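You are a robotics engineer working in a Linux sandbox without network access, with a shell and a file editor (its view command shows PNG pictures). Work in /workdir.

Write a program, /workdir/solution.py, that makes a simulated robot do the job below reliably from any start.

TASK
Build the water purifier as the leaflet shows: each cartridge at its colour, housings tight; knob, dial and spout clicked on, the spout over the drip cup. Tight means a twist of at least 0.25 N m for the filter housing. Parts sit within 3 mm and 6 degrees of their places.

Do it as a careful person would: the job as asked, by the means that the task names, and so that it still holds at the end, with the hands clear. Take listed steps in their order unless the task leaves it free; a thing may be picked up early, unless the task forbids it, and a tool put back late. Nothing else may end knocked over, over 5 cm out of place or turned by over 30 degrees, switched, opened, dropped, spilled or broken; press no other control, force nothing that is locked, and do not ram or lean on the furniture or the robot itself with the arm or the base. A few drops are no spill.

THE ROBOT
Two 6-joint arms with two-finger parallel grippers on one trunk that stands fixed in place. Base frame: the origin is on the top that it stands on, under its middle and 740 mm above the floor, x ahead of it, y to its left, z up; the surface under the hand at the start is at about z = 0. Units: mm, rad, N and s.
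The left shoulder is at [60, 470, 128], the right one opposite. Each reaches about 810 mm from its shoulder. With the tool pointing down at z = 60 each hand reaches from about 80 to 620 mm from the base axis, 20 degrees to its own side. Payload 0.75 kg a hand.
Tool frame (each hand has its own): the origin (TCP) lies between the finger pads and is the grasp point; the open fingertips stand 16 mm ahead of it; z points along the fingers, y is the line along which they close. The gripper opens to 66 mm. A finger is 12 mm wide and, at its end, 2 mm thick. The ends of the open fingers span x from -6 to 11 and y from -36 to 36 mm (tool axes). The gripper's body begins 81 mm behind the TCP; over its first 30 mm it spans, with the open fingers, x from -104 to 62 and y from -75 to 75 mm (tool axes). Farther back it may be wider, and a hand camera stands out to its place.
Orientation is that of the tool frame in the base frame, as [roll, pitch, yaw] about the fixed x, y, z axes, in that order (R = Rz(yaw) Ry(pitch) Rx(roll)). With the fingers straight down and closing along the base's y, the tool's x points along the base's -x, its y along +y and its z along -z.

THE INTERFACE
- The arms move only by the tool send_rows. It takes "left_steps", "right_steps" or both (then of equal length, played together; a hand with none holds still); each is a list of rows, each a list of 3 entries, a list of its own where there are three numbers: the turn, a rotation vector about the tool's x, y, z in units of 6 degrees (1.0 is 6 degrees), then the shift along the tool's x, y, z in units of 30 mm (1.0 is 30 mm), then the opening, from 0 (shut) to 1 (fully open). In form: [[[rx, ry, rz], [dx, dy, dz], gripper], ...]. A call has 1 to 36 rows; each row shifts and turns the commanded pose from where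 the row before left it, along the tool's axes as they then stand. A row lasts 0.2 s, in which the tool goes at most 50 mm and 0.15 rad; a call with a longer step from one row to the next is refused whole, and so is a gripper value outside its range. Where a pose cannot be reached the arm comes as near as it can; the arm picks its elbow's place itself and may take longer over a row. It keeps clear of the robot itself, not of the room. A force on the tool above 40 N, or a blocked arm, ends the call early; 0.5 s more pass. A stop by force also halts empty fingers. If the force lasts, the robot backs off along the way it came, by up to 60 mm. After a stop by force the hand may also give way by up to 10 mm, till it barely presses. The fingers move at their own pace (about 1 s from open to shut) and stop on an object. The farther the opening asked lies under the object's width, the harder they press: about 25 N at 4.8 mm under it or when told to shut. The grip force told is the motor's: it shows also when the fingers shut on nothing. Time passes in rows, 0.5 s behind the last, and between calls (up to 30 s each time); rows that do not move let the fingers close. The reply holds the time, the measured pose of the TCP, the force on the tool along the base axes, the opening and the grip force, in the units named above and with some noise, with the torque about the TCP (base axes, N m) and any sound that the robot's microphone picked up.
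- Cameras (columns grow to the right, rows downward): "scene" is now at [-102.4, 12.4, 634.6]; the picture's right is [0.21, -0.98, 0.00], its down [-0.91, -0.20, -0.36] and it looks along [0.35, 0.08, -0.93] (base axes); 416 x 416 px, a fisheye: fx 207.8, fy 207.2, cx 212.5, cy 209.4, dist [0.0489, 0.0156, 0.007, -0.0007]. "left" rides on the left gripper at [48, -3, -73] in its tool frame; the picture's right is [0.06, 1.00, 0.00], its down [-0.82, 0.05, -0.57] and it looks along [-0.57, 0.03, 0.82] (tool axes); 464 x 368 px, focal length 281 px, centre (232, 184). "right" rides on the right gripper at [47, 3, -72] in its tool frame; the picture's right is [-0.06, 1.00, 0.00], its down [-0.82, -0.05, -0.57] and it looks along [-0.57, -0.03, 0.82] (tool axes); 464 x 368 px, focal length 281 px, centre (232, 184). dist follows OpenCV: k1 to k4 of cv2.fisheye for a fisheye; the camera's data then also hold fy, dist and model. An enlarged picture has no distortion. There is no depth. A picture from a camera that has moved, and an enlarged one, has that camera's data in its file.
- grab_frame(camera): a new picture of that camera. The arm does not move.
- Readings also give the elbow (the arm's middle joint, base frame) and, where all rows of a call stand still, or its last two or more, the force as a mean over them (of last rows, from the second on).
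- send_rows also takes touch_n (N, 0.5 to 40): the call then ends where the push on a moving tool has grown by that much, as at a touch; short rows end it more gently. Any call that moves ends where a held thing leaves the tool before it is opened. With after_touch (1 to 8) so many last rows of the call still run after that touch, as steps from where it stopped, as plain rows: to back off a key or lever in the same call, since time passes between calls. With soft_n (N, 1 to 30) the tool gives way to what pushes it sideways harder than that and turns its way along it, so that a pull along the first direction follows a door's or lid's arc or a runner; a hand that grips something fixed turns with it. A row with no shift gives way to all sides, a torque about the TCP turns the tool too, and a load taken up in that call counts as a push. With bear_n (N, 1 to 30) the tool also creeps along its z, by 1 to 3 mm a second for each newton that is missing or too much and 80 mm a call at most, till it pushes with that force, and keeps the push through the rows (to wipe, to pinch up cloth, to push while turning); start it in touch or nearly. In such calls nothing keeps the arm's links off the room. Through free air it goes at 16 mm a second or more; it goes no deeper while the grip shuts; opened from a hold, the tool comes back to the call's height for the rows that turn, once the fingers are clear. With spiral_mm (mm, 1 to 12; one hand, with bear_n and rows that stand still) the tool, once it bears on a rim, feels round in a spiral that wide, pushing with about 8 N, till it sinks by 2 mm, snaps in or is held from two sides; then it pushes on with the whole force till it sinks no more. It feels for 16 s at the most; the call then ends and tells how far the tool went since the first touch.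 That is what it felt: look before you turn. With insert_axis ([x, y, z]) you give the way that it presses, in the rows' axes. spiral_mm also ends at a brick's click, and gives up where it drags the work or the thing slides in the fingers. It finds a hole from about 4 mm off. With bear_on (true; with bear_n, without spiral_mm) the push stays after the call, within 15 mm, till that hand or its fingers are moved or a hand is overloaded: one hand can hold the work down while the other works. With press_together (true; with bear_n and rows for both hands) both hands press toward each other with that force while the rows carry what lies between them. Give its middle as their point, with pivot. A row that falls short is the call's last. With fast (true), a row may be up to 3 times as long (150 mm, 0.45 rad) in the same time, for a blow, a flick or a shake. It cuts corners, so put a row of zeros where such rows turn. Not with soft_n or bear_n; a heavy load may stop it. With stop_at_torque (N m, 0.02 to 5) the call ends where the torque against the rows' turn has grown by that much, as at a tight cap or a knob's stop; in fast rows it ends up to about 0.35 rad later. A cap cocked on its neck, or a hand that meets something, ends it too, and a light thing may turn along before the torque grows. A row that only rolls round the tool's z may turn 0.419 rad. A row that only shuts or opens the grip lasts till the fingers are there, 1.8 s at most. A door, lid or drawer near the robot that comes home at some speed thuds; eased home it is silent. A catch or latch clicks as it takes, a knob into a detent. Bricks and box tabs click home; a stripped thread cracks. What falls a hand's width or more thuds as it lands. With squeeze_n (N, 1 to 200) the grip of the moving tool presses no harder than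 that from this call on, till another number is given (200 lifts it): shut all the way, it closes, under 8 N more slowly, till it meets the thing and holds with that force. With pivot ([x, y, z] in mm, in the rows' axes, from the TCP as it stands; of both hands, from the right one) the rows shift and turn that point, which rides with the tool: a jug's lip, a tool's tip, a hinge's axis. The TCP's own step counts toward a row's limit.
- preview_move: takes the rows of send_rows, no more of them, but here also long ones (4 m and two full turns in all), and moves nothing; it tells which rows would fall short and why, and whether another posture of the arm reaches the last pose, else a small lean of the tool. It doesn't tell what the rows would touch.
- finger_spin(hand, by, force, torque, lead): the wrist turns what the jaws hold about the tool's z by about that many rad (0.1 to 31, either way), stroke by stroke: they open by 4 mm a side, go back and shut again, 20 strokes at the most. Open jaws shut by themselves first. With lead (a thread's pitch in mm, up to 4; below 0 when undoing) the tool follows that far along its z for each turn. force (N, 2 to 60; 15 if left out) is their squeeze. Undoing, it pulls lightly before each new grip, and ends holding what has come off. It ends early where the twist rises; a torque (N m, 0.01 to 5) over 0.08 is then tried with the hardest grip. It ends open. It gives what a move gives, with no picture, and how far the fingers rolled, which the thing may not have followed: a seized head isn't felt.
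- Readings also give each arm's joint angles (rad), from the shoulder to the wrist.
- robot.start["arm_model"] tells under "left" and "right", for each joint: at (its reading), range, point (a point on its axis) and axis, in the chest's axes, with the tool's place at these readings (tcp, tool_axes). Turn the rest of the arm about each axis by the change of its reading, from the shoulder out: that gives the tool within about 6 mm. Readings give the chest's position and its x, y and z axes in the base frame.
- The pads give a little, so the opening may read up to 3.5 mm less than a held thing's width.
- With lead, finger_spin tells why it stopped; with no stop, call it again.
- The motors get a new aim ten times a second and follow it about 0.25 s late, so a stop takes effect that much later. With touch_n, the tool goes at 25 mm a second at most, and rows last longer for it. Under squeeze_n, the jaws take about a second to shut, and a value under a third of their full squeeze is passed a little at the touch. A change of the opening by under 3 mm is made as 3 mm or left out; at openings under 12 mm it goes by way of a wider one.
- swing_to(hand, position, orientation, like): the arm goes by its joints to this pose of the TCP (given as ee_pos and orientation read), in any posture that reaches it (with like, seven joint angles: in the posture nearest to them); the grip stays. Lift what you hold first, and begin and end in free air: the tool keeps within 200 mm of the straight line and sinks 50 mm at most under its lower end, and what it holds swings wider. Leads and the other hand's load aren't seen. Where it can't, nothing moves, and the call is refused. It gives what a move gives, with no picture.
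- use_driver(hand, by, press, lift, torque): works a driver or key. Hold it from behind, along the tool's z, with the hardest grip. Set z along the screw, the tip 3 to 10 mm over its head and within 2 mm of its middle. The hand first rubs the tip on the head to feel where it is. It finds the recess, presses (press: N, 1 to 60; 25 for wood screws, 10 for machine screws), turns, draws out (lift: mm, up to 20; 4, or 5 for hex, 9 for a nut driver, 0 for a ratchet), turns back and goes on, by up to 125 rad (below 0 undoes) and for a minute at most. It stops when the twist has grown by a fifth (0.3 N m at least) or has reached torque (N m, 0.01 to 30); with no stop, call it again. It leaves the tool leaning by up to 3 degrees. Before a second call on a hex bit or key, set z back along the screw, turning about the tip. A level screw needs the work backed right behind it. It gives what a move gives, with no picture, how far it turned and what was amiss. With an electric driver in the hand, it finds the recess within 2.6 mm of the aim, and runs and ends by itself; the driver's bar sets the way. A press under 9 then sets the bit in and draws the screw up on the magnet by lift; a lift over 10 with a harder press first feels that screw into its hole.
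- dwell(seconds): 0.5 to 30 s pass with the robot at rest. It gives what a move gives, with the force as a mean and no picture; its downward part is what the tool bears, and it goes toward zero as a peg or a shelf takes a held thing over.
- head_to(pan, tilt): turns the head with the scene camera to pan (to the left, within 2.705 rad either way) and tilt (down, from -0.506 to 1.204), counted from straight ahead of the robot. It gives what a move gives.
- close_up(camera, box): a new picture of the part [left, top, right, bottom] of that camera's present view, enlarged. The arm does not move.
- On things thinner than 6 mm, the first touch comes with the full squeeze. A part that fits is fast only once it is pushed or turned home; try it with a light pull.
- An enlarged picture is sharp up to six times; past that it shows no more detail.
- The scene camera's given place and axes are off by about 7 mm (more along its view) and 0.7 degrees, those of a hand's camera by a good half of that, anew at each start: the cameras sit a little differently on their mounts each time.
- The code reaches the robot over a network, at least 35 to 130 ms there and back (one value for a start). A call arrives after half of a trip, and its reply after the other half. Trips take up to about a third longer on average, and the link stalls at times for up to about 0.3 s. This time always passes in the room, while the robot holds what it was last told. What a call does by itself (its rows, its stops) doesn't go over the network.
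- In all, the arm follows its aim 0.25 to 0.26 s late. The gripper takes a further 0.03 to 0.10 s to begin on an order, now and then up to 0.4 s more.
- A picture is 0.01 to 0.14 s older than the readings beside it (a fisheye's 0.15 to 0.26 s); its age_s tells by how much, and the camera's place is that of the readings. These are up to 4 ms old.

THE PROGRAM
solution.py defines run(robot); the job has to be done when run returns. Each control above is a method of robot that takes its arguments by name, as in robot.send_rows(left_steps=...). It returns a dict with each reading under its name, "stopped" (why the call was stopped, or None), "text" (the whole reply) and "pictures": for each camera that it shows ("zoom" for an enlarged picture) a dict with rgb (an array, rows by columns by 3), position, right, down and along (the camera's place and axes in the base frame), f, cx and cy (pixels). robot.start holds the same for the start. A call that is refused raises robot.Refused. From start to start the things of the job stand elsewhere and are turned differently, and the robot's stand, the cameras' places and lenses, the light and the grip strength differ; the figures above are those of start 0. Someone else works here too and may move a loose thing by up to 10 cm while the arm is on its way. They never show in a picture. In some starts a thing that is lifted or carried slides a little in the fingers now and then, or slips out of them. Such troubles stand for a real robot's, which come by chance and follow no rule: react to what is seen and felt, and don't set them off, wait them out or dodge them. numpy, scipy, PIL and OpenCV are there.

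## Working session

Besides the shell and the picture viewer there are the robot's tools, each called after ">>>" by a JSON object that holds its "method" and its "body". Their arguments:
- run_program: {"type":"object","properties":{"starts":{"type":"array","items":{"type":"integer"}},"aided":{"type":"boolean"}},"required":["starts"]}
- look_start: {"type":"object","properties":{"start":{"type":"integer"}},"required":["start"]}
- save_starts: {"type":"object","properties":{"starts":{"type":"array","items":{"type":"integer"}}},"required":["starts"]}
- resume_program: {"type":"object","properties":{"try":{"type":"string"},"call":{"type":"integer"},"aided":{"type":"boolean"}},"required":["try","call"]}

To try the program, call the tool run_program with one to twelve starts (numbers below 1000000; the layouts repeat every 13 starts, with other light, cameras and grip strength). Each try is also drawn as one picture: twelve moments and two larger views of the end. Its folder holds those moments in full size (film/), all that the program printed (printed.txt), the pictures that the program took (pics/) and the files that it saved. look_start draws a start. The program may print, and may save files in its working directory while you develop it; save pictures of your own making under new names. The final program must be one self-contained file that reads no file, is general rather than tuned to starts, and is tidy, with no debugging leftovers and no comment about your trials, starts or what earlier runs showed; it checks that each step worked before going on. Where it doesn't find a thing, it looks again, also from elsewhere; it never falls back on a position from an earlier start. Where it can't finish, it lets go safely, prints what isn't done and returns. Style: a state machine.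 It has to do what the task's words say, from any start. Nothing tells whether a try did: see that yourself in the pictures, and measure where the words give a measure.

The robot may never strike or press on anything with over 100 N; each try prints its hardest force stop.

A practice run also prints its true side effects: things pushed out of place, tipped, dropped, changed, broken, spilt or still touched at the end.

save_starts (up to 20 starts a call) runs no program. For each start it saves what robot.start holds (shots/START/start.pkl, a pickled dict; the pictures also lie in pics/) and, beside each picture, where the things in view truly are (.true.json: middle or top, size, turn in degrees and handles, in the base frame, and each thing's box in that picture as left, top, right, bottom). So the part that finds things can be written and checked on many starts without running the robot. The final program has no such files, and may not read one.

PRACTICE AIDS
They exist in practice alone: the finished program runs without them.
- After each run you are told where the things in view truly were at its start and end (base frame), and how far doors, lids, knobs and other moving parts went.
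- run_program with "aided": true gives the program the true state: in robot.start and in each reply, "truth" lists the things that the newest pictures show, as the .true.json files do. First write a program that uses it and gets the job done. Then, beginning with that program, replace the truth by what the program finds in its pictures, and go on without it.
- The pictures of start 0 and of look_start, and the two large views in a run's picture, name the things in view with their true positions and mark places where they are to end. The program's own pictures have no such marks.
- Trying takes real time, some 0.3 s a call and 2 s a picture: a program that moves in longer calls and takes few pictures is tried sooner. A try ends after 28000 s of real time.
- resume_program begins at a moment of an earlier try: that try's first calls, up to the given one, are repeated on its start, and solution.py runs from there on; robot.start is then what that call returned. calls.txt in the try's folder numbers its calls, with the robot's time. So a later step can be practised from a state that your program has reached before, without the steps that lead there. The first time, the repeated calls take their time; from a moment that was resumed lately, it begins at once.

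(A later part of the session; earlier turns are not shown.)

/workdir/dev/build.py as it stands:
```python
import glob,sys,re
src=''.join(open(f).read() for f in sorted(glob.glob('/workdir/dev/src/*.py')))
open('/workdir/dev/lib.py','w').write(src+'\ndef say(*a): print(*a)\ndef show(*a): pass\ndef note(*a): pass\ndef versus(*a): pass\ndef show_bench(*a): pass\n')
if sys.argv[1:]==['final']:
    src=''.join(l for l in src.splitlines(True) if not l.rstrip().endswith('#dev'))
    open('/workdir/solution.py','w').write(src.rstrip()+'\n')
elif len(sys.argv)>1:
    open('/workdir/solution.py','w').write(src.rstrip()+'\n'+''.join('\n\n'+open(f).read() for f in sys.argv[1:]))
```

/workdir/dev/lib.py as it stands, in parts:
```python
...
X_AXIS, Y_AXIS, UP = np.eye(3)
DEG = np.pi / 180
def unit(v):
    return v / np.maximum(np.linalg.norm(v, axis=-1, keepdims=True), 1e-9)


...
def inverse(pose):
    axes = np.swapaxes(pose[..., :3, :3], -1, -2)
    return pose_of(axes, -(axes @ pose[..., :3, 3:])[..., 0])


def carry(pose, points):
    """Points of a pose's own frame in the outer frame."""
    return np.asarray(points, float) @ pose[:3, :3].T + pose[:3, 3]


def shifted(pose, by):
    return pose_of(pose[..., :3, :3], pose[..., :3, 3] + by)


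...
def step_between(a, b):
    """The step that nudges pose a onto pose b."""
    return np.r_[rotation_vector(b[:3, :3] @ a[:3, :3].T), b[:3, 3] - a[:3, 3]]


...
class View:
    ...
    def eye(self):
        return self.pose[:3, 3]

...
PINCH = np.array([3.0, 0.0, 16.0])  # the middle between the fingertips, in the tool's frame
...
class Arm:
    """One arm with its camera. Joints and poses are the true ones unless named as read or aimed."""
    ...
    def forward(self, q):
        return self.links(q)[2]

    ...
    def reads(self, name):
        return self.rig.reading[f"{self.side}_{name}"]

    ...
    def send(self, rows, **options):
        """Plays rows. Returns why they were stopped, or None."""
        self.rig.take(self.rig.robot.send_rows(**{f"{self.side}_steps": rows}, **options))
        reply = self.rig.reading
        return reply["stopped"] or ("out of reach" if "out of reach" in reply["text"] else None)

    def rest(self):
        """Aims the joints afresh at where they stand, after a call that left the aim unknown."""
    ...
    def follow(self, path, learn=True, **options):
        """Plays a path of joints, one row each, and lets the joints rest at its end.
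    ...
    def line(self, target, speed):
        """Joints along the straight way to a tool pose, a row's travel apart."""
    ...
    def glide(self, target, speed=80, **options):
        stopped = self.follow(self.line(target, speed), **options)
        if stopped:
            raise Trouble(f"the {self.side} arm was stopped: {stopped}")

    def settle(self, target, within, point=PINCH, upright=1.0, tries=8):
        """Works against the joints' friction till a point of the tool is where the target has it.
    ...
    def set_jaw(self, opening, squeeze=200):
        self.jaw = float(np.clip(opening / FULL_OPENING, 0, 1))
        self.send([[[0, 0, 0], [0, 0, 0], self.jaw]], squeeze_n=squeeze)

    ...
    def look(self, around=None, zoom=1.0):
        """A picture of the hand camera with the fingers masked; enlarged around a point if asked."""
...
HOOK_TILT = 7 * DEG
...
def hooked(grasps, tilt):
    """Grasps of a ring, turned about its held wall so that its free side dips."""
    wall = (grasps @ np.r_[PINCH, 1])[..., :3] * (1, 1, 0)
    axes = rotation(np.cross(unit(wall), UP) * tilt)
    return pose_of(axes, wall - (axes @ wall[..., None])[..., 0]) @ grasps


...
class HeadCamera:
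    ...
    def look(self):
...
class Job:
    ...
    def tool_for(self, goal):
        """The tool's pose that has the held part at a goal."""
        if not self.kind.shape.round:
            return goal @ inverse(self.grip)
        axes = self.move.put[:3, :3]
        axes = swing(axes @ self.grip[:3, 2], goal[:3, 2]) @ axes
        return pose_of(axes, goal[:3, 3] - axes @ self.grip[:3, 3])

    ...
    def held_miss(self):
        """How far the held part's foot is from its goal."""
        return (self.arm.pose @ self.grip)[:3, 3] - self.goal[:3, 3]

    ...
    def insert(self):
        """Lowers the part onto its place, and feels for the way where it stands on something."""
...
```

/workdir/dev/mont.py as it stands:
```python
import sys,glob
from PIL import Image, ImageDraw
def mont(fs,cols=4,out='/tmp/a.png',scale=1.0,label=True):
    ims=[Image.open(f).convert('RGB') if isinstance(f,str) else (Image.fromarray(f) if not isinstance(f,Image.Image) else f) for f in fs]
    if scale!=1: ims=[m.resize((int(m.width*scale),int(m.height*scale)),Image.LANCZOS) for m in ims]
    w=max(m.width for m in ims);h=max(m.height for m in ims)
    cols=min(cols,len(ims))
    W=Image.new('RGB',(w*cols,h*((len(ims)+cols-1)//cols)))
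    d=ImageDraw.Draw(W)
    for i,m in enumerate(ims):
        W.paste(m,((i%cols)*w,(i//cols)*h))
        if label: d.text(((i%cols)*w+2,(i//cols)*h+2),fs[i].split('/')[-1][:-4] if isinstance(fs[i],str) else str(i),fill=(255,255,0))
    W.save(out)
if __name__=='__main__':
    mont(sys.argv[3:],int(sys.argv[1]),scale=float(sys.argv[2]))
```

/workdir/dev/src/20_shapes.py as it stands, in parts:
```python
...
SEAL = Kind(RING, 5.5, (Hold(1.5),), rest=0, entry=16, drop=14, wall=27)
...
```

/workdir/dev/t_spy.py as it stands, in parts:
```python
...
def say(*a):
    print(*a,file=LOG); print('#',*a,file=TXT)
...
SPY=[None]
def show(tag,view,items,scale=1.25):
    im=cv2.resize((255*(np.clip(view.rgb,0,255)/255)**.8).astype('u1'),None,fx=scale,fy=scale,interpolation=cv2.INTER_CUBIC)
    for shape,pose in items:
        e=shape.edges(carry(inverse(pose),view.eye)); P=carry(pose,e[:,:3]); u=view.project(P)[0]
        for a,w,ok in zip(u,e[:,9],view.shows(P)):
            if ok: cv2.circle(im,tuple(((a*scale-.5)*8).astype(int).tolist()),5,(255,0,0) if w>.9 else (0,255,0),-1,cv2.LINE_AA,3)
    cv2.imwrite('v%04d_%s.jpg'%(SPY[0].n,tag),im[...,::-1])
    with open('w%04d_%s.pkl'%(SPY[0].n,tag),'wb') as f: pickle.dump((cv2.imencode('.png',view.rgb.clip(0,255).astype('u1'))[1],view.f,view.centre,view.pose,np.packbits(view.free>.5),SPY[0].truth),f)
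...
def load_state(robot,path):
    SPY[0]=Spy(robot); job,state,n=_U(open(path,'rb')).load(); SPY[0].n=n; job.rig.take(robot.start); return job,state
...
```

```bash
cd /workdir/runs; ls 029_start28/s*hook* 029_start27/s*hook* 029_start30/s*hook* 029_start35/s*hook*; cd ../dev; cat > e2.py <<'EOF'
def ring_truth(job):
    T=[t for t in SPY[0].truth or [] if t['name']=='sealing ring']
    if not T: return None
    t=min(T,key=lambda t:np.linalg.norm(np.subtract(t['centre'],job.goal[:3,3])))
    return {k:t[k] for k in t if k not in('name','box','box_px')}
def run(robot):
    job,state=load_state(robot,PATH)
    arm, tool = job.arm, job.tool_for(job.goal)
    side = unit((carry(tool, PINCH) - job.goal[:3, 3]) * (1, 1, 0)); lat=np.cross(UP,side)
    say('side',side,'goal',job.goal[:3,3])
    def at(height, beyond, tilt=HOOK_TILT):
        return shifted(tool @ job.grip @ hooked(inverse(job.grip), tilt), UP * (SEAL.entry + height) - side * beyond)
    def rep(tag):
        m=job.held_miss(); v=arm.look(job.goal[:3,3]+UP*15,1.5)
        show(tag,v,[],1.0)
        f=np.array(arm.reads('contact_force'))
        say(tag,'beyond %.1f lat %.1f foot-h %.1f'%(-m@side,m@lat,m[2]-14.7),'F',np.array([f@side,f@lat,f[2]]),ring_truth(job))
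    arm.glide(at(10, 2.5), 30)
    arm.settle(at(10, 2.5), 1.0, job.grip[:3, 3], upright=0.4); rep('over')
    for i,(pose, speed) in enumerate(((at(1.5, 2.5), 15), (at(1.5, -2), 10), (at(-4.5, -1.5, HOOK_TILT / 3), 10))):
        arm.follow(arm.line(pose, speed), learn=False); rep('h%d'%i)
    arm.set_jaw(15.5); rep('open')
EOF
f=$(ls /workdir/runs/029_start28/s*hook* | tail -1); echo "PATH='$f'" > e_path.py; echo $f; python3 build.py t_spy.py e_path.py e2.py
```

```text
029_start27/s0110_hook_ring.pkl
029_start27/s0149_hook_ring.pkl
029_start27/s0184_hook_ring.pkl
029_start28/s0074_hook_ring.pkl
029_start28/s0107_hook_ring.pkl
029_start28/s0147_hook_ring.pkl
029_start30/s0079_hook_ring.pkl
029_start30/s0116_hook_ring.pkl
029_start30/s0224_hook_ring.pkl
029_start35/s0149_hook_ring.pkl
/workdir/runs/029_start28/s0147_hook_ring.pkl
```

>>> {"method": "resume_program", "body": {"try": "029_start28", "call": 147, "aided": true}}

```text
start 28: the program ran to its end; ended at 258 s after 14 calls; force stops 0; side effects: none; picture: runs/030_start28/film.png
truly, at the start (base frame, mm): purifier base middle [301.0, -6.0, 28.0], turned -94.0 degrees; sealing ring middle [339.0, 240.0, 17.0], turned -92.0 degrees; sediment cartridge middle [306.0, -378.0, 48.0], turned -127.0 degrees; sealing ring middle [343.0, 330.0, 17.0], turned -92.0 degrees; carbon cartridge middle [278.0, -508.0, 48.0], turned -112.0 degrees; membrane cartridge middle [378.0, -318.0, 48.0], turned 9.0 degrees; spout collar middle [437.0, 26.0, 5.0], turned 36.0 degrees; drip cup middle [158.0, -49.0, 11.0], turned -156.0 degrees; drip grille middle [160.0, 108.0, 5.0], turned -17.0 degrees; filter housing middle [368.0, -227.0, 57.0], turned -88.0 degrees; filter housing middle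 [486.0, -342.0, 29.0], turned 0.0 degrees; filter housing middle [524.0, -465.0, 29.0], turned 176.0 degrees; swan-neck spout middle [210.0, -223.0, 73.0], turned -97.0 degrees; flow knob middle [335.0, -463.0, 10.0], turned -86.0 degrees; month dial middle [85.0, -239.0, 7.0], turned -165.0 degrees; peg block middle [233.0, -226.0, 14.0], turned -97.0 degrees
truly, at the end (base frame, mm): purifier base middle [301.0, -6.0, 28.0], turned -94.0 degrees; sealing ring middle [337.0, 23.0, 29.0], turned -106.0 degrees; sediment cartridge middle [306.0, -378.0, 48.0], turned -127.0 degrees; sealing ring middle [331.0, -61.0, 29.0], turned -139.0 degrees; carbon cartridge middle [278.0, -508.0, 48.0], turned -112.0 degrees; sealing ring middle [344.0, 107.0, 29.0], turned -141.0 degrees; membrane cartridge middle [378.0, -318.0, 48.0], turned 9.0 degrees; drip cup middle [158.0, -49.0, 11.0], turned -156.0 degrees; drip grille middle [160.0, 108.0, 5.0], turned -17.0 degrees; filter housing middle [368.0, -227.0, 57.0], turned -88.0 degrees; filter housing middle [486.0, -342.0, 29.0], turned 0.0 degrees; filter housing middle [524.0, -465.0, 29.0], turned 176.0 degrees; swan-neck spout middle [210.0, -223.0, 73.0], turned -97.0 degrees; flow knob middle [335.0, -463.0, 10.0], turned -86.0 degrees; month dial middle [85.0, -239.0, 7.0], turned -165.0 degrees; peg block middle [233.0, -226.0, 14.0], turned -97.0 degrees
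```

```bash
cd /workdir/runs/030_start28; cat log.txt | cut -c1-330; python3 ../../dev/mont.py 3 0.8 v*.jpg
```

```text
side [-0.97 -0.26  0.  ] goal [331.38 -56.33  25.5 ]
over beyond 2.2 lat 0.4 foot-h 7.4 F [-0.57  2.53 -0.7 ] {'centre': [333.0, -60.0, 51.0], 'size': [59.0, 59.0, 5.0], 'yaw': -139.0, 'tilt': 6, 'foot_top_z': [44.0, 58.0]}
h0 beyond 2.4 lat 0.3 foot-h 0.4 F [ 1.21 -3.22 -1.4 ] {'centre': [334.0, -60.0, 44.0], 'size': [59.0, 59.0, 5.0], 'yaw': -139.0, 'tilt': 6, 'foot_top_z': [37.0, 51.0]}
h1 beyond 1.1 lat 0.2 foot-h -1.5 F [-2.14  3.99 -0.9 ] {'centre': [332.0, -60.0, 42.0], 'size': [59.0, 59.0, 5.0], 'yaw': -139.0, 'tilt': 6, 'foot_top_z': [35.0, 49.0]}
h2 beyond 0.6 lat -0.1 foot-h -1.1 F [ 1.23 -8.19 -1.7 ] {'centre': [332.0, -60.0, 43.0], 'size': [59.0, 59.0, 5.0], 'yaw': -139.0, 'tilt': 1, 'foot_top_z': [39.0, 46.0]}
open beyond -0.6 lat 0.2 foot-h -1.0 F [ 2.27 -9.71 -1.5 ] {'centre': [331.0, -61.0, 29.0], 'size': [59.0, 59.0, 5.0], 'yaw': -139.0, 'tilt': 0, 'foot_top_z': [26.0, 31.0]}
```

View /tmp/a.png

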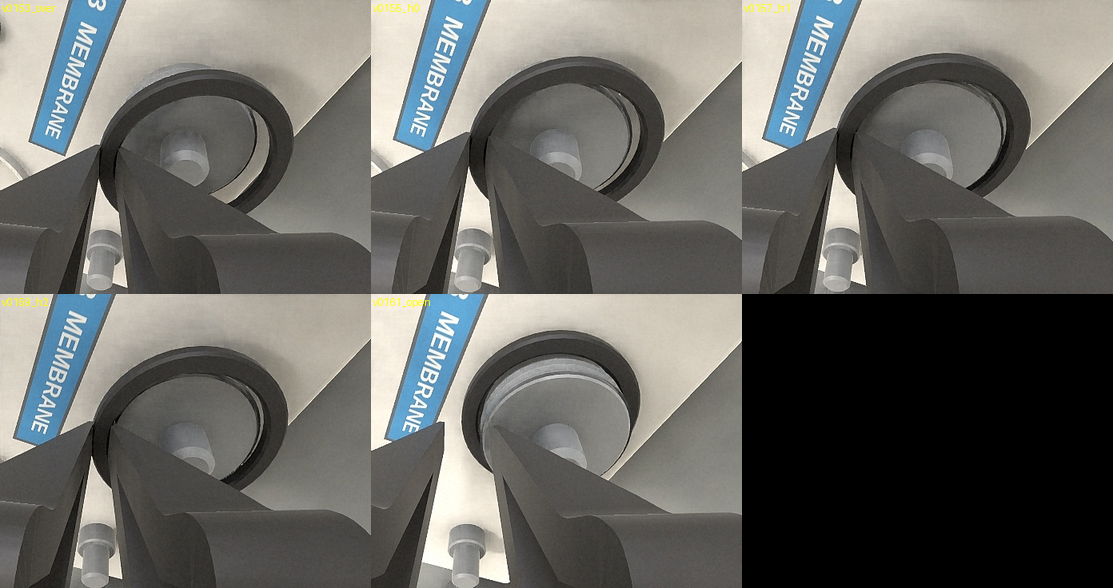

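```bash
cd /workdir/dev; cat > a3.py <<'EOF'
import numpy as np,glob,sys
np.set_printoptions(precision=1,suppress=True,linewidth=200)
def load(f):
    L=[l.split() for l in open(f)]
    return {s:np.array([[float(x) for x in l[1:]] for l in L if l[0]==s]) for s in('left','right')}
if __name__=='__main__':
  for f in sorted(glob.glob('/workdir/runs/029*/sag.txt')):
    for s,D in load(f).items():
        aim,read,want,way,bias,play=(D[:,1+6*i:7+6*i] for i in range(6))
        d=want[1:]-read[:-1]; e=(read-want)[1:]; w=way[1:]
        small=np.abs(d).max(1)<.03
        def st(m): return np.array([e[m&(w[:,j]!=0),j].std() for j in range(6)])*1e3, np.array([(e*w)[m&(w[:,j]!=0),j].mean() for j in range(6)])*1e3
        print(f[14:25],s,len(D),small.sum(),'small sd,along',*st(small),'big',*st(~small),'still',np.array([e[(w[:,j]==0),j].std() for j in range(3)])*1e3,'play',play.mean(0)*1e3)
EOF
python3 a3.py 2>/dev/null; python3 - <<'EOF'
import sys; sys.path.insert(0,'/workdir/dev')
from a3 import *
D=load('/workdir/runs/029_start27/sag.txt')['right']
aim,read,want,way,bias,play=(D[:,1+6*i:7+6*i] for i in range(6))
for i in range(14,40):
    print(i,'want',np.clip((want[i]-read[i-1])*1e3,-99,99),'err',(read[i]-want[i])*1e3,'aim-read',(aim[i]-read[i])*1e3)
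EOF
```

```text
029_start27 left 170 49 small sd,along [2.  3.6 5.4 1.  2.8 2.6] [-0.2 -0.8  0.9  1.2 -0.7 -0.2] big [4.2 5.1 7.5 2.1 4.7 4.8] [ 0.   0.3 -0.3 -0.  -0.1 -0.1] still [0.9 1.2 2.2] play [ 0.5  1.1  1.6 -0.5  2.8  2.5]
029_start27 right 247 124 small sd,along [2.8 3.5 5.5 5.4 4.5 6.8] [-1.  -0.8  0.2 -1.6 -1.3 -2.4] big [4.6 6.5 8.8 4.1 5.1 6.4] [ 0.6  0.7 -0.   0.6  0.3  0.9] still [1.1 1.2 4.5] play [0.2 0.5 1.6 1.6 0.8 1.9]
029_start28 left 58 17 small sd,along [2.3 3.9 7.6 1.7 5.1 1.6] [-1.1 -0.1  1.9  0.4  2.2 -1.1] big [2.6 4.1 6.6 2.4 4.7 3.3] [-0.3 -0.1  0.7 -0.   0.4 -0.6] still [0.6 0.3 0. ] play [ 0.3  0.4  0.5  0.8 -0.2  1.5]
029_start28 right 50 12 small sd,along [1.9 2.2 3.8 nan nan nan] [-0.8 -0.1  1.4  nan  nan  nan] big [3.1 3.3 4.2 1.7 3.8 2.9] [-0.9 -0.  -1.2 -0.2 -0.2 -0.5] still [0.4 0.2 nan] play [1.6 1.8 0.9 0.3 1.  3. ]
029_start29 left 50 16 small sd,along [2.7 3.5 3.5 0.3 3.  2.1] [-1.5 -2.8 -0.9  0.3 -1.2 -1. ] big [3.2 3.2 4.1 2.4 3.1 3.5] [ 0.   0.6 -0.3 -0.1 -0.1 -0.5] still [0.5 0.3 0. ] play [ 0.5 -0.1  0.9 -0.5 -0.9  1.8]
029_start29 right 157 73 small sd,along [3.5 6.2 6.6 7.1 3.7 6.4] [-0.6 -1.6  0.1 -3.9 -0.2  1.1] big [4.5 8.9 7.9 6.6 5.2 5.2] [-0.1  0.9  0.5 -0.1 -0.3 -0.5] still [1.7 2.6 8.7] play [0.8 2.1 1.8 2.2 1.5 3. ]
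029_start30 left 57 22 small sd,along [2.  3.5 5.8 3.2 3.1 2.3] [-0.8 -0.9 -1.1  2.8  0.9  0.3] big [4.  5.9 6.6 2.9 5.  4.3] [ 0.1  0.4 -0.2 -0.2 -0.  -0.3] still [0.8 0.2 3.7] play [0.2 1.1 1.2 0.7 0.6 0.7]
029_start30 right 227 108 small sd,along [4.8 5.8 7.3 5.6 5.3 5.7] [-2.4 -2.2 -2.2 -1.6 -1.3 -0.5] big [ 7.  11.8 11.8  4.5  6.7  5.6] [ 1.1  1.7  1.2  0.6  0.7 -0. ] still [2.9 4.2 4.8] play [0.9 3.  1.2 0.6 1.6 0.5]
029_start35 left 42 11 small sd,along [2.  2.  3.3 0.  1.5 1.7] [-1.6 -1.3  0.5 -0.1  1.5 -1.7] big [4.2 4.8 5.7 2.4 4.3 3.8] [ 0.2  0.6 -0.2 -0.1  0.4 -0.6] still [1.6 nan 4.2] play [ 0.9  1.4  2.2 -0.6  0.3  1.7]
029_start35 right 27 6 small sd,along [0.8 1.7 4.1 0.  0.  0. ] [-0.7 -1.6  1.6  0.6 -0.9 -0.5] big [3.5 4.  6.2 4.4 3.8 3.8] [-1.5 -0.7 -1.5 -0.4 -1.2 -1.4] still [0.4 0.3 nan] play [0.8 1.  1.7 3.1 1.  2. ]
14 want [ 0.  -2.6  8.4  0.   0.   0. ] err [-0.   1.  -5.  -0.1 -3.7 -0.3] aim-read [  0.8 -23.9  -2.3   0.5   0.9  -2.1]
15 want [ 0.  -2.8  8.3  0.   0.   0. ] err [-0.1  2.5 -1.9  0.3 -4.2 -0.6] aim-read [  0.9 -25.8  -3.4  -0.    1.4  -1.8]
16 want [ 0.  -4.5  5.6  0.   0.   0. ] err [ 0.1  0.9  5.9  0.7 -2.8 -0.4] aim-read [  0.7 -25.1 -10.5  -0.3   0.1  -2. ]
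17 want [ 0.  -2.3 -3.3  0.   0.   0. ] err [-0.1  0.3  4.2 -0.9 -9.1  1.4] aim-read [  0.9 -24.9 -11.1   1.2   6.3  -3.8]
18 want [ 0.  -4.7  3.8  0.   0.   0. ] err [-0.4 -0.9  5.  -2.3 -4.8 -2.1] aim-read [  1.2 -23.8 -13.5   2.6   2.1  -0.3]
19 want [  1.3 -29.6 -35.9  -1.8  68.5   3.2] err [-0.8  0.4 -0.7 -1.8 -2.3 -1.6] aim-read [  1.5 -24.7  -9.8   2.1  -0.4  -0.8]
20 want [ 99.  -99.   99.    0.8 -99.   76.8] err [ 6.5 -1.4 -2.6  1.6 -4.7 -2. ] aim-read [ -5.7 -16.9  -7.7  -1.3   2.9  -0.4]
21 want [-76.8  -6.6  20.   99.  -14.3 -99. ] err [ 0.6  0.1 -5.6 -7.5 -1.7  7.8] aim-read [ -2.4 -17.8  -3.6   7.1   1.7  -9.4]
22 want [3.1 0.  6.1 0.  0.  0. ] err [-4.  -0.7 -1.8  1.9  7.9 -3.3] aim-read [  1.9 -16.9  -5.2   0.8  -7.2  -1.4]
23 want [ 2.8  3.9 -3.5  0.   0.   0. ] err [ 0.4 -1.2 -3.1 -0.5  1.9 -0.2] aim-read [ -0.9 -16.5  -3.2   3.1  -1.2  -4.5]
24 want [ -3.   11.5  20.5   8.2 -34.3  -8.5] err [ 1.7 -1.1  1.7  1.2 -0.8 -1.9] aim-read [ -2.4 -16.1  -6.8   1.5   1.5  -2.8]
25 want [10.1  2.7 -4.  -1.4  0.  13.8] err [-5.  -2.9  4.7  1.6 -0.4 -8.8] aim-read [  4.3 -14.3  -9.8   1.1   1.2   4.1]
26 want [ 49.4  17.8  -8.7 -96.1  -4.9  99. ] err [-7.6 -3.7 -6.8  3.  12.3 -5.9] aim-read [  6.9 -13.6   1.7  -0.4 -11.5   1.2]
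27 want [  3.4 -83.9 -99.    0.5  99.    4.1] err [-2.2  4.2 -3.3  0.  -2.7 -2.8] aim-read [  1.6 -21.6  -1.8   2.6   3.4  -1.9]
28 want [-99.  -99.  -56.4 -46.9  99.  -99. ] err [-10.  -11.2  11.7   0.3  -2.2 -15.9] aim-read [ 10.3  -1.6 -15.5   2.3   4.1  12.3]
29 want [ 99.  99.  99. -99. -99. -99.] err [-1.8 -4.7  4.8 -1.5  3.  -4.2] aim-read [  5.2  -9.4 -11.7   4.   -0.3   3.9]
30 want [-16.7  13.2  61.3  -0.2 -75.5  -2.9] err [ 1.1  3.   1.8  2.7 -5.  -7.1] aim-read [  3.1 -15.  -10.6   0.4   6.5   8.4]
31 want [-19.9  25.   99.  -12.  -99.   12.2] err [ 0.3  0.5  1.6 -0.3 -0.5 -7.1] aim-read [  3.4 -13.4 -11.2   2.3   4.   11.2]
32 want [ -1.5 -38.5 -46.4   6.   84.  -15.1] err [-0.8 -4.8  6.8  0.1 -6.5  1.8] aim-read [  4.4  -8.2 -17.    2.   10.2   5.2]
33 want [ 99.  99. -99.  99.  99.  99.] err [ 5.9 -2.1  7.  -0.7 -6.6  0.5] aim-read [ -2.3 -12.8 -20.    2.7  13.    5.8]
34 want [  9.9 -22.6  41.7 -15.2 -63.7   3.3] err [-3.2 -4.9 10.1 -0.6  0.8 -2.4] aim-read [  4.5  -8.7 -25.8   2.9   8.2   8.5]
35 want [  3.6   5.3 -10.6   0.    0.    0. ] err [-2.1 -3.3  6.3 -1.   5.4  0.2] aim-read [  4.6  -8.4 -25.3   3.6   3.3   6.8]
36 want [  2.8   7.3 -11.5   0.    0.    0. ] err [-1.9  1.5 -1.9 -0.2  8.1  1.3] aim-read [  5.2 -11.9 -19.6   2.7   0.6   5.7]
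37 want [ 1.9  4.7 -6.   0.   0.   0. ] err [ 0.2  2.3 -1.1 -0.1  7.2 -1.7] aim-read [  3.9 -13.4 -19.6   2.7   1.5   8.8]
38 want [ -1.3 -12.7  14.5   1.9 -21.1   2.6] err [ 2.1  1.9 -4.8  0.4  6.7  5. ] aim-read [  1.9 -13.7 -15.4   2.2   1.9   2.1]
39 want [-2.4  3.5 -1.8  0.   0.   0. ] err [ 0.9  0.6 -1.   0.8  1.2 -1.7] aim-read [  2.2 -13.3 -17.3   1.6   4.8   6.8]
```

```bash
cd /workdir/runs/029_start27; sed -n 1,12p texts.txt | cut -c1-300; grep -E "send_rows" texts.txt | cut -d' ' -f3- | sed -E 's/[0-9.]+/N/g' | sort | uniq -c | sort -rn | head -12 | cut -c1-420; ls; cat ../../dev/sag.py | head -50
```

```text
# -- 0 orient 0 real 0
1 swing_to {'hand': 'left', 'position': [350.31, 33.69, 229.96], 'like': [0.98, 0.77, 0.0, 0.37, 0.0, 2.0, 0.98], 'orientation': [-3.14, 0.0, 3.13]} 0.8 
2 send_rows {'left_steps': 19} 5.3 left joints allow a turn about the tool's z of: [2.793, -3.142]
3 swing_to {'hand': 'right', 'position': [385.02, -270.98, 228.57], 'like': [0.55, 0.07, 0.0, 1.48, 0.0, 1.58, 0.54], 'orientation': [3.14, 0.0, -3.13]} 6.1 
4 send_rows {'right_steps': 12} 9.2 right joints allow a turn about the tool's z of: [3.142, -2.793]
5 head_to {'pan': 0.0, 'tilt': 1.0} 10.4 
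6 dwell {'seconds': 0.5} 11.6 
7 grab_frame {'camera': 'scene'} None 
8 close_up {'camera': 'scene', 'box': [105, 195, 231, 321]} None 
9 close_up {'camera': 'scene', 'box': [125, 124, 227, 226]} None 
10 close_up {'camera': 'scene', 'box': [214, 197, 336, 319]} None 
11 close_up {'camera': 'scene', 'box': [213, 125, 313, 225]} None 
    218 {'right_steps': N} N right joints allow a turn about the tool's z of: [N, -N]
    151 {'left_steps': N} N left joints allow a turn about the tool's z of: [N, -N]
     52 {'right_steps': N, 'squeeze_n': N} N right joints allow a turn about the tool's z of: [N, -N]
     37 {'left_steps': N, 'squeeze_n': N} N left joints allow a turn about the tool's z of: [N, -N]
     33 {'right_steps': N, 'touch_n': N} N right joints allow a turn about the tool's z of: [N, -N]
     21 {'left_steps': N, 'touch_n': N} N left joints allow a turn about the tool's z of: [N, -N]
     17 {'right_steps': N, 'stop_at_torque': N} N right joints allow a turn about the tool's z of: [N, -N]
      7 {'left_steps': N, 'stop_at_torque': N} N left joints allow a turn about the tool's z of: [N, -N]
      2 {'right_steps': N, 'stop_at_torque': N} N right joints allow a turn about the tool's z of: [N, -N]|stopped in row N (right hand): the torque grew by the amount asked; the commanded pose is now the measured one
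      2 {'right_steps': N, 'bear_n': N, 'insert_axis': [-N, -N, N]} N right joints allow a turn about the tool's z of: [N, -N]|heard: snap
      1 {'left_steps': N, 'touch_n': N} N left joints allow a turn about the tool's z of: [N, -N]|stopped in row N (left hand): the force on the tool changed by as much as was asked; the commanded pose now lies on the row's line, as far along as the tool got
      1 {'left_steps': N, 'stop_at_torque': N} N left joints allow a turn about the tool's z of: [N, -N]|stopped in row N (left hand): the torque grew by the amount asked; the commanded pose is now the measured one
calls.txt
film
film.png
log.txt
pics
printed.txt
s0000_orient.pkl
s0015_calibrate.pkl
s0047_survey.pkl
s0055_approach.pkl
s0055_plan.pkl
s0057_locate.pkl
s0059_grasp.pkl
s0065_lift.pkl
s0068_bring.pkl
s0069_align.pkl
s0071_set_down.pkl
s0076_inspect.pkl
s0078_survey.pkl
s0087_approach.pkl
s0087_plan.pkl
s0089_locate.pkl
s0091_grasp.pkl
s0103_lift.pkl
s0106_bring.pkl
s0107_align.pkl
s0110_hook_ring.pkl
s0118_inspect.pkl
s0120_survey.pkl
s0129_approach.pkl
s0129_plan.pkl
s0131_locate.pkl
s0133_grasp.pkl
s0142_lift.pkl
s0145_bring.pkl
s0146_align.pkl
s0149_hook_ring.pkl
s0159_inspect.pkl
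s0161_survey.pkl
s0170_approach.pkl
s0170_plan.pkl
s0172_locate.pkl
s0174_grasp.pkl
s0177_lift.pkl
s0180_bring.pkl
s0181_align.pkl
s0184_hook_ring.pkl
s0191_inspect.pkl
s0193_press_ring.pkl
s0201_inspect.pkl
s0203_press_ring.pkl
s0211_inspect.pkl
s0213_press_ring.pkl
s0218_inspect.pkl
s0220_press_ring.pkl
s0227_inspect.pkl
s0229_press_ring.pkl
s0234_inspect.pkl
s0236_press_ring.pkl
s0244_inspect.pkl
s0246_press_ring.pkl
s0251_inspect.pkl
s0253_survey.pkl
s0262_approach.pkl
s0262_plan.pkl
s0264_locate.pkl
s0266_grasp.pkl
s0269_lift.pkl
s0271_bring.pkl
s0272_align.pkl
s0280_insert.pkl
s0284_inspect.pkl
s0286_survey.pkl
s0295_approach.pkl
s0295_plan.pkl
s0297_locate.pkl
s0299_grasp.pkl
s0307_lift.pkl
s0309_bring.pkl
s0310_align.pkl
s0317_insert.pkl
s0321_inspect.pkl
s0323_survey.pkl
s0332_approach.pkl
s0332_plan.pkl
s0334_locate.pkl
s0336_grasp.pkl
s0345_lift.pkl
s0347_bring.pkl
s0348_align.pkl
s0359_insert.pkl
s0363_inspect.pkl
s0365_survey.pkl
s0374_approach.pkl
s0374_plan.pkl
s0376_locate.pkl
s0378_grasp.pkl
s0394_lift.pkl
s0396_bring.pkl
s0397_align.pkl
s0408_insert.pkl
s0412_inspect.pkl
s0414_seize.pkl
s0449_leave_housing.pkl
s0450_survey.pkl
s0459_approach.pkl
s0459_plan.pkl
s0461_locate.pkl
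s0462_grasp.pkl
s0473_lift.pkl
s0475_bring.pkl
s0476_align.pkl
s0486_insert.pkl
s0490_inspect.pkl
s0491_seize.pkl
s0521_leave_housing.pkl
s0522_survey.pkl
s0531_approach.pkl
s0531_plan.pkl
s0533_locate.pkl
s0534_grasp.pkl
s0539_lift.pkl
s0541_bring.pkl
s0542_align.pkl
s0543_set_down.pkl
s0547_inspect.pkl
s0548_survey.pkl
s0557_approach.pkl
s0557_plan.pkl
s0559_locate.pkl
s0561_grasp.pkl
s0565_lift.pkl
s0567_bring.pkl
s0568_align.pkl
s0579_insert.pkl
s0584_inspect.pkl
s0586_retreat.pkl
s0588_survey.pkl
s0597_approach.pkl
s0597_plan.pkl
s0599_locate.pkl
s0601_grasp.pkl
s0610_lift.pkl
s0612_bring.pkl
s0613_align.pkl
s0618_insert.pkl
s0622_inspect.pkl
s0624_seize.pkl
s0654_leave_housing.pkl
s0655_survey.pkl
s0664_approach.pkl
s0664_plan.pkl
s0666_locate.pkl
s0668_grasp.pkl
s0671_lift.pkl
s0674_bring.pkl
s0675_align.pkl
s0681_insert.pkl
s0683_click.pkl
s0687_inspect.pkl
s0689_survey.pkl
s0698_approach.pkl
s0698_plan.pkl
s0700_locate.pkl
s0702_grasp.pkl
s0706_lift.pkl
s0709_bring.pkl
s0710_align.pkl
s0722_insert.pkl
s0724_click.pkl
s0728_inspect.pkl
s0730_survey.pkl
s0739_approach.pkl
s0739_plan.pkl
s0741_locate.pkl
s0743_grasp.pkl
s0748_lift.pkl
s0751_bring.pkl
s0752_align.pkl
s0764_insert.pkl
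s0768_inspect.pkl
s0770_survey.pkl
s0779_approach.pkl
s0779_plan.pkl
s0781_locate.pkl
s0783_grasp.pkl
s0794_lift.pkl
s0797_bring.pkl
s0798_align.pkl
s0800_withdraw.pkl
s0812_bring.pkl
s0813_align.pkl
s0815_withdraw.pkl
s0827_bring.pkl
s0828_align.pkl
s0830_withdraw.pkl
s0842_bring.pkl
s0843_align.pkl
s0845_set_down.pkl
s0849_inspect.pkl
s0851_survey.pkl
s0860_approach.pkl
s0860_plan.pkl
s0862_locate.pkl
s0864_grasp.pkl
s0867_lift.pkl
s0870_bring.pkl
s0871_align.pkl
s0873_withdraw.pkl
s0885_bring.pkl
s0886_align.pkl
s0888_withdraw.pkl
s0900_bring.pkl
s0901_align.pkl
s0903_withdraw.pkl
s0915_bring.pkl
s0916_align.pkl
s0918_set_down.pkl
s0922_inspect.pkl
s0924_survey.pkl
s0933_approach.pkl
s0933_plan.pkl
s0935_locate.pkl
s0937_grasp.pkl
s0942_lift.pkl
s0945_bring.pkl
s0946_align.pkl
s0948_withdraw.pkl
s0960_bring.pkl
s0961_align.pkl
s0963_give_up.pkl
s0970_finish.pkl
sag.txt
solution.py
texts.txt
v0055_bench.jpg
v0059_sight.jpg
v0068_grip.jpg
v0071_grip.jpg
v0078_sight.jpg
v0087_bench.jpg
v0091_sight.jpg
v0106_grip.jpg
v0109_grip.jpg
v0110_base.jpg
v0120_sight.jpg
v0129_bench.jpg
v0133_sight.jpg
v0145_grip.jpg
v0148_grip.jpg
v0149_base.jpg
v0161_sight.jpg
v0170_bench.jpg
v0174_sight.jpg
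v0180_grip.jpg
v0183_grip.jpg
v0184_base.jpg
v0193_sight.jpg
v0203_sight.jpg
v0213_sight.jpg
v0220_sight.jpg
v0229_sight.jpg
v0236_sight.jpg
v0246_sight.jpg
v0253_sight.jpg
v0262_bench.jpg
v0266_sight.jpg
v0271_grip.jpg
v0273_grip.jpg
v0274_base.jpg
v0286_sight.jpg
v0295_bench.jpg
v0299_sight.jpg
v0309_grip.jpg
v0311_grip.jpg
v0312_base.jpg
v0323_sight.jpg
v0332_bench.jpg
v0336_sight.jpg
v0347_grip.jpg
v0349_grip.jpg
v0350_base.jpg
v0365_sight.jpg
v0374_bench.jpg
v0378_sight.jpg
v0396_grip.jpg
v0398_grip.jpg
v0399_base.jpg
v0414_sight.jpg
v0459_bench.jpg
v0462_sight.jpg
v0475_grip.jpg
v0477_grip.jpg
v0478_base.jpg
v0491_sight.jpg
v0531_bench.jpg
v0534_sight.jpg
v0541_grip.jpg
v0543_grip.jpg
v0548_sight.jpg
v0557_bench.jpg
v0561_sight.jpg
v0567_grip.jpg
v0569_grip.jpg
v0570_base.jpg
v0586_sight.jpg
v0597_bench.jpg
v0601_sight.jpg
v0612_grip.jpg
v0614_grip.jpg
v0615_base.jpg
v0624_sight.jpg
v0664_bench.jpg
v0668_sight.jpg
v0674_grip.jpg
v0677_grip.jpg
v0678_base.jpg
v0689_sight.jpg
v0698_bench.jpg
v0702_sight.jpg
v0709_grip.jpg
v0712_grip.jpg
v0713_base.jpg
v0730_sight.jpg
v0739_bench.jpg
v0743_sight.jpg
v0751_grip.jpg
v0754_grip.jpg
v0755_base.jpg
v0770_sight.jpg
v0779_bench.jpg
v0783_sight.jpg
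v0797_grip.jpg
v0800_grip.jpg
v0804_grip.jpg
v0815_grip.jpg
v0819_grip.jpg
v0830_grip.jpg
v0834_grip.jpg
v0845_grip.jpg
v0851_sight.jpg
v0860_bench.jpg
v0864_sight.jpg
v0870_grip.jpg
v0873_grip.jpg
v0877_grip.jpg
v0888_grip.jpg
v0892_grip.jpg
v0903_grip.jpg
v0907_grip.jpg
v0918_grip.jpg
v0924_sight.jpg
v0933_bench.jpg
v0937_sight.jpg
v0945_grip.jpg
v0948_grip.jpg
v0952_grip.jpg
v0963_grip.jpg
w0055_bench.pkl
w0059_sight.pkl
w0068_grip.pkl
w0071_grip.pkl
w0078_sight.pkl
w0087_bench.pkl
w0091_sight.pkl
w0106_grip.pkl
w0109_grip.pkl
w0110_base.pkl
w0120_sight.pkl
w0129_bench.pkl
w0133_sight.pkl
w0145_grip.pkl
w0148_grip.pkl
w0149_base.pkl
w0161_sight.pkl
w0170_bench.pkl
w0174_sight.pkl
w0180_grip.pkl
w0183_grip.pkl
w0184_base.pkl
w0193_sight.pkl
w0203_sight.pkl
w0213_sight.pkl
w0220_sight.pkl
w0229_sight.pkl
w0236_sight.pkl
w0246_sight.pkl
w0253_sight.pkl
w0262_bench.pkl
w0266_sight.pkl
w0271_grip.pkl
w0273_grip.pkl
w0274_base.pkl
w0286_sight.pkl
w0295_bench.pkl
w0299_sight.pkl
w0309_grip.pkl
w0311_grip.pkl
w0312_base.pkl
w0323_sight.pkl
w0332_bench.pkl
w0336_sight.pkl
w0347_grip.pkl
w0349_grip.pkl
w0350_base.pkl
w0365_sight.pkl
w0374_bench.pkl
w0378_sight.pkl
w0396_grip.pkl
w0398_grip.pkl
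w0399_base.pkl
w0414_sight.pkl
w0459_bench.pkl
w0462_sight.pkl
w0475_grip.pkl
w0477_grip.pkl
w0478_base.pkl
w0491_sight.pkl
w0531_bench.pkl
w0534_sight.pkl
w0541_grip.pkl
w0543_grip.pkl
w0548_sight.pkl
w0557_bench.pkl
w0561_sight.pkl
w0567_grip.pkl
w0569_grip.pkl
w0570_base.pkl
w0586_sight.pkl
w0597_bench.pkl
w0601_sight.pkl
w0612_grip.pkl
w0614_grip.pkl
w0615_base.pkl
w0624_sight.pkl
w0664_bench.pkl
w0668_sight.pkl
w0674_grip.pkl
w0677_grip.pkl
w0678_base.pkl
w0689_sight.pkl
w0698_bench.pkl
w0702_sight.pkl
w0709_grip.pkl
w0712_grip.pkl
w0713_base.pkl
w0730_sight.pkl
w0739_bench.pkl
w0743_sight.pkl
w0751_grip.pkl
w0754_grip.pkl
w0755_base.pkl
w0770_sight.pkl
w0779_bench.pkl
w0783_sight.pkl
w0797_grip.pkl
w0800_grip.pkl
w0804_grip.pkl
w0815_grip.pkl
w0819_grip.pkl
w0830_grip.pkl
w0834_grip.pkl
w0845_grip.pkl
w0851_sight.pkl
w0860_bench.pkl
w0864_sight.pkl
w0870_grip.pkl
w0873_grip.pkl
w0877_grip.pkl
w0888_grip.pkl
w0892_grip.pkl
w0903_grip.pkl
w0907_grip.pkl
w0918_grip.pkl
w0924_sight.pkl
w0933_bench.pkl
w0937_sight.pkl
w0945_grip.pkl
w0948_grip.pkl
w0952_grip.pkl
w0963_grip.pkl
from armfit import *
def jac(h,q):
    P,R=fk(h,q);J=[]
    for j in range(6):
        d=np.zeros(6);d[j]=1e-5;P2,R2=fk(h,q+d);J.append(np.r_[(P2-P)/1e-2,Rot.from_matrix(R2@R.T).as_rotvec()/1e-5])
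    return np.array(J).T
np.set_printoptions(precision=3)
for run in ('004_start0','004_start2','004_start8'):
  for h in SH:
    vs=[v for v in V if v['run']==run and v['h']==h and v['qc'] is not None]
    qr=[ik(h,v['r'][h+'_ee_pos'],Rm(v['r'][h+'_orientation'])) for v in vs]
    vs=[v for v,q in zip(vs,qr) if q is not None]; qr=np.array([q for q in qr if q is not None])
    E=np.array([v['qc'] for v in vs])-qr
    T=np.array([v['tau'] for v in vs]); F=np.array([jac(h,v['q']).T@np.r_[v['r'][h+'_contact_force'],v['r'][h+'_moment']] for v in vs])
    print(run,h,'ik-read',(qr-[v['q'] for v in vs]).mean(0))
    if run[-1]=='8' or h=='left':
      for j in range(6):
        A=np.c_[T[:,j],F[:,j],np.ones(len(T))]; c=np.linalg.lstsq(A,E[:,j],rcond=1e-6)[0]
        print('  j',j,'e range',np.percentile(E[:,j],[0,100]),'tau',np.percentile(T[:,j],[0,100]),'F',np.percentile(F[:,j],[0,100]),'coef',c*100,'rms',(E[:,j]-A@c).std().round(4))
```

```bash
cd /workdir/dev; cat > e3.py <<'EOF'
def run(robot):
    job,state=load_state(robot,PATH)
    arm=job.arm; out=[]
    arm.glide(shifted(arm.pose,60*UP)); arm.rest()
    def rec(tag):
        out.append((tag,job.rig.reading['t'],arm.aim.copy(),arm.read_joints,np.array(arm.reads('contact_force')),np.array(arm.reads('moment')),np.delete(arm.reads('joint angles'),2)))
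    def aim(q,still=2,n=1):
        rows=[]; poses=arm.forward(np.linspace(arm.aim,q,n+1))
        for a,b in zip(poses,poses[1:]):
            s=step_between(np.eye(4),inverse(a)@b); rows.append([(s[:3]/(6*DEG)).tolist(),(s[3:]/30).tolist(),arm.jaw])
        arm.send(rows+[[[0,0,0],[0,0,0],arm.jaw]]*still); arm.aim=np.array(q)
    q0=arm.aim.copy(); rec('0')
    for i in range(12): aim(q0); rec('still')
    tri=lambda x: 2/np.pi*np.arcsin(np.sin(x))
    for i in range(80):
        aim(q0+0.03*tri(2*np.pi*i/np.array([40,32,36,28,24,20]))); rec('ramp')
    aim(q0); rec('back')
    rng=np.random.default_rng(0)
    for i in range(30):
        aim(q0+rng.uniform(-.02,.02,6)); rec('rand')
    for i in range(8):
        aim(q0+rng.uniform(-.3,.3,6)*[1,0,0,1,1,3]-[0,.3,0,0,0,0],n=16); rec('far'); aim(q0,n=16); rec('home')
    pickle.dump((out,arm.shoulder,arm.sign),open('id.pkl','wb'))
EOF
python3 build.py t_spy.py e_path.py e3.py
```

```text
(no output)
```

>>> {"method": "resume_program", "body": {"try": "029_start28", "call": 147}}

```text
start 28: the program ran to its end; ended at 464 s after 141 calls; force stops 0; side effects: pur seal1 is still touched; picture: runs/031_start28/film.png
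truly, at the start (base frame, mm): purifier base middle [301.0, -6.0, 28.0], turned -94.0 degrees; sealing ring middle [339.0, 240.0, 17.0], turned -92.0 degrees; sediment cartridge middle [306.0, -378.0, 48.0], turned -127.0 degrees; sealing ring middle [343.0, 330.0, 17.0], turned -92.0 degrees; carbon cartridge middle [278.0, -508.0, 48.0], turned -112.0 degrees; membrane cartridge middle [378.0, -318.0, 48.0], turned 9.0 degrees; spout collar middle [437.0, 26.0, 5.0], turned 36.0 degrees; drip cup middle [158.0, -49.0, 11.0], turned -156.0 degrees; drip grille middle [160.0, 108.0, 5.0], turned -17.0 degrees; filter housing middle [368.0, -227.0, 57.0], turned -88.0 degrees; filter housing middle [486.0, -342.0, 29.0], turned 0.0 degrees; filter housing middle [524.0, -465.0, 29.0], turned 176.0 degrees; swan-neck spout middle [210.0, -223.0, 73.0], turned -97.0 degrees; flow knob middle [335.0, -463.0, 10.0], turned -86.0 degrees; month dial middle [85.0, -239.0, 7.0], turned -165.0 degrees; peg block middle [233.0, -226.0, 14.0], turned -97.0 degrees
truly, at the end (base frame, mm): purifier base middle [301.0, -6.0, 28.0], turned -94.0 degrees; sealing ring middle [337.0, 23.0, 29.0], turned -106.0 degrees; sediment cartridge middle [306.0, -378.0, 48.0], turned -127.0 degrees; sealing ring middle [351.0, -18.0, 50.0], turned -116.0 degrees; carbon cartridge middle [278.0, -508.0, 48.0], turned -112.0 degrees; sealing ring middle [344.0, 107.0, 29.0], turned -141.0 degrees; membrane cartridge middle [378.0, -318.0, 48.0], turned 9.0 degrees; drip cup middle [158.0, -49.0, 11.0], turned -156.0 degrees; drip grille middle [160.0, 108.0, 5.0], turned -17.0 degrees; filter housing middle [368.0, -227.0, 57.0], turned -88.0 degrees; filter housing middle [486.0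, -342.0, 29.0], turned 0.0 degrees; filter housing middle [524.0, -465.0, 29.0], turned 176.0 degrees; swan-neck spout middle [210.0, -223.0, 73.0], turned -97.0 degrees; flow knob middle [335.0, -463.0, 10.0], turned -86.0 degrees; month dial middle [85.0, -239.0, 7.0], turned -165.0 degrees; peg block middle [233.0, -226.0, 14.0], turned -97.0 degrees
```

```bash
cd /workdir/dev; python3 -c "import matplotlib; print(matplotlib.__version__)"; cat > a4.py <<'EOF'
from lib import *
import pickle,sys
np.set_printoptions(precision=1,suppress=True,linewidth=200)
out,sh,sign=pickle.load(open(sys.argv[1],'rb'))
arm=Arm.__new__(Arm); arm.shoulder=sh; arm.sign=sign
def jac(q): return np.stack([step_between(arm.forward(q),t) for t in arm.forward(q+1e-5*np.eye(6))],1)*1e5
tag=np.array([o[0] for o in out]); t,aim,read,F,M=(np.array([o[i] for o in out]) for i in range(1,6))
tau=np.array([jac(q).T@np.r_[m,f/1000] for q,f,m in zip(read,F,M)])
if __name__=='__main__':
  print(read[0],np.diff(t).mean())
  W,H=1300,170; im=np.full((6*H,W,3),255,'u1'); n=len(out)
  for j in range(6):
    for y,c in (((aim[:,j]-aim[0,j])*1e3,(0,0,0)),((read[:,j]-read[0,j])*1e3,(0,0,255)),(-tau[:,j]/np.abs(tau[:125,j]).max()*30,(0,160,0))):
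        P=np.c_[np.arange(n)*W/n,j*H+H/2-np.clip(y,-42,42)*2].astype(np.int32); cv2.polylines(im,[P],False,c,1,cv2.LINE_AA)
    m=tag!='far'; A=np.c_[tau[m,j],np.ones(m.sum())]; e=(aim-read)[m,j]*1e3; c=np.linalg.lstsq(A,e,rcond=None)[0]
    print(j,'mrad per Nm %.2f off %.1f'%tuple(c),'sd e %.1f resid %.1f'%(e.std(),(e-A@c).std()),'tau max %.2f'%np.abs(tau[:125,j]).max(),'home resid',(e-A@c)[-8:])
  cv2.imwrite('/tmp/a.png',im)
EOF
python3 a4.py ../runs/031_start28/id.pkl
```

```text
[ 1.2  0.9  0.5  0.   1.6 -0.2] 1.5712230215827336
0 mrad per Nm -0.54 off 4.0 sd e 16.3 resid 16.3 tau max 1.03 home resid [27.3 34.8 24.9 69.9 70.4 81.  73.5 81.4]
1 mrad per Nm -0.70 off -21.8 sd e 18.9 resid 18.9 tau max 2.35 home resid [47.8 50.2 64.8 59.4 68.  69.1 69.4 77.1]
2 mrad per Nm -2.55 off -25.5 sd e 72.1 resid 71.9 tau max 3.59 home resid [-141.6 -144.1 -174.4 -304.4 -333.3 -335.4 -333.4 -342.5]
3 mrad per Nm -7.77 off -1.7 sd e 9.1 resid 9.1 tau max 0.34 home resid [  5.    4.    3.6 -41.9 -41.2 -43.8 -44.7 -45.7]
4 mrad per Nm 1.20 off 8.1 sd e 43.6 resid 43.5 tau max 3.86 home resid [ 74.7  74.8  94.2 183.8 203.7 205.2 209.6 208. ]
5 mrad per Nm -11.80 off -8.5 sd e 36.5 resid 36.5 tau max 0.13 home resid [ -66.5  -74.7  -75.  -169.8 -181.2 -170.3 -165.6 -171.7]Traceback (most recent call last):
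  File "<string>", line 1, in <module>
    import matplotlib; print(matplotlib.__version__)
    ^^^^^^^^^^^^^^^^^
ModuleNotFoundError: No module named 'matplotlib'
```

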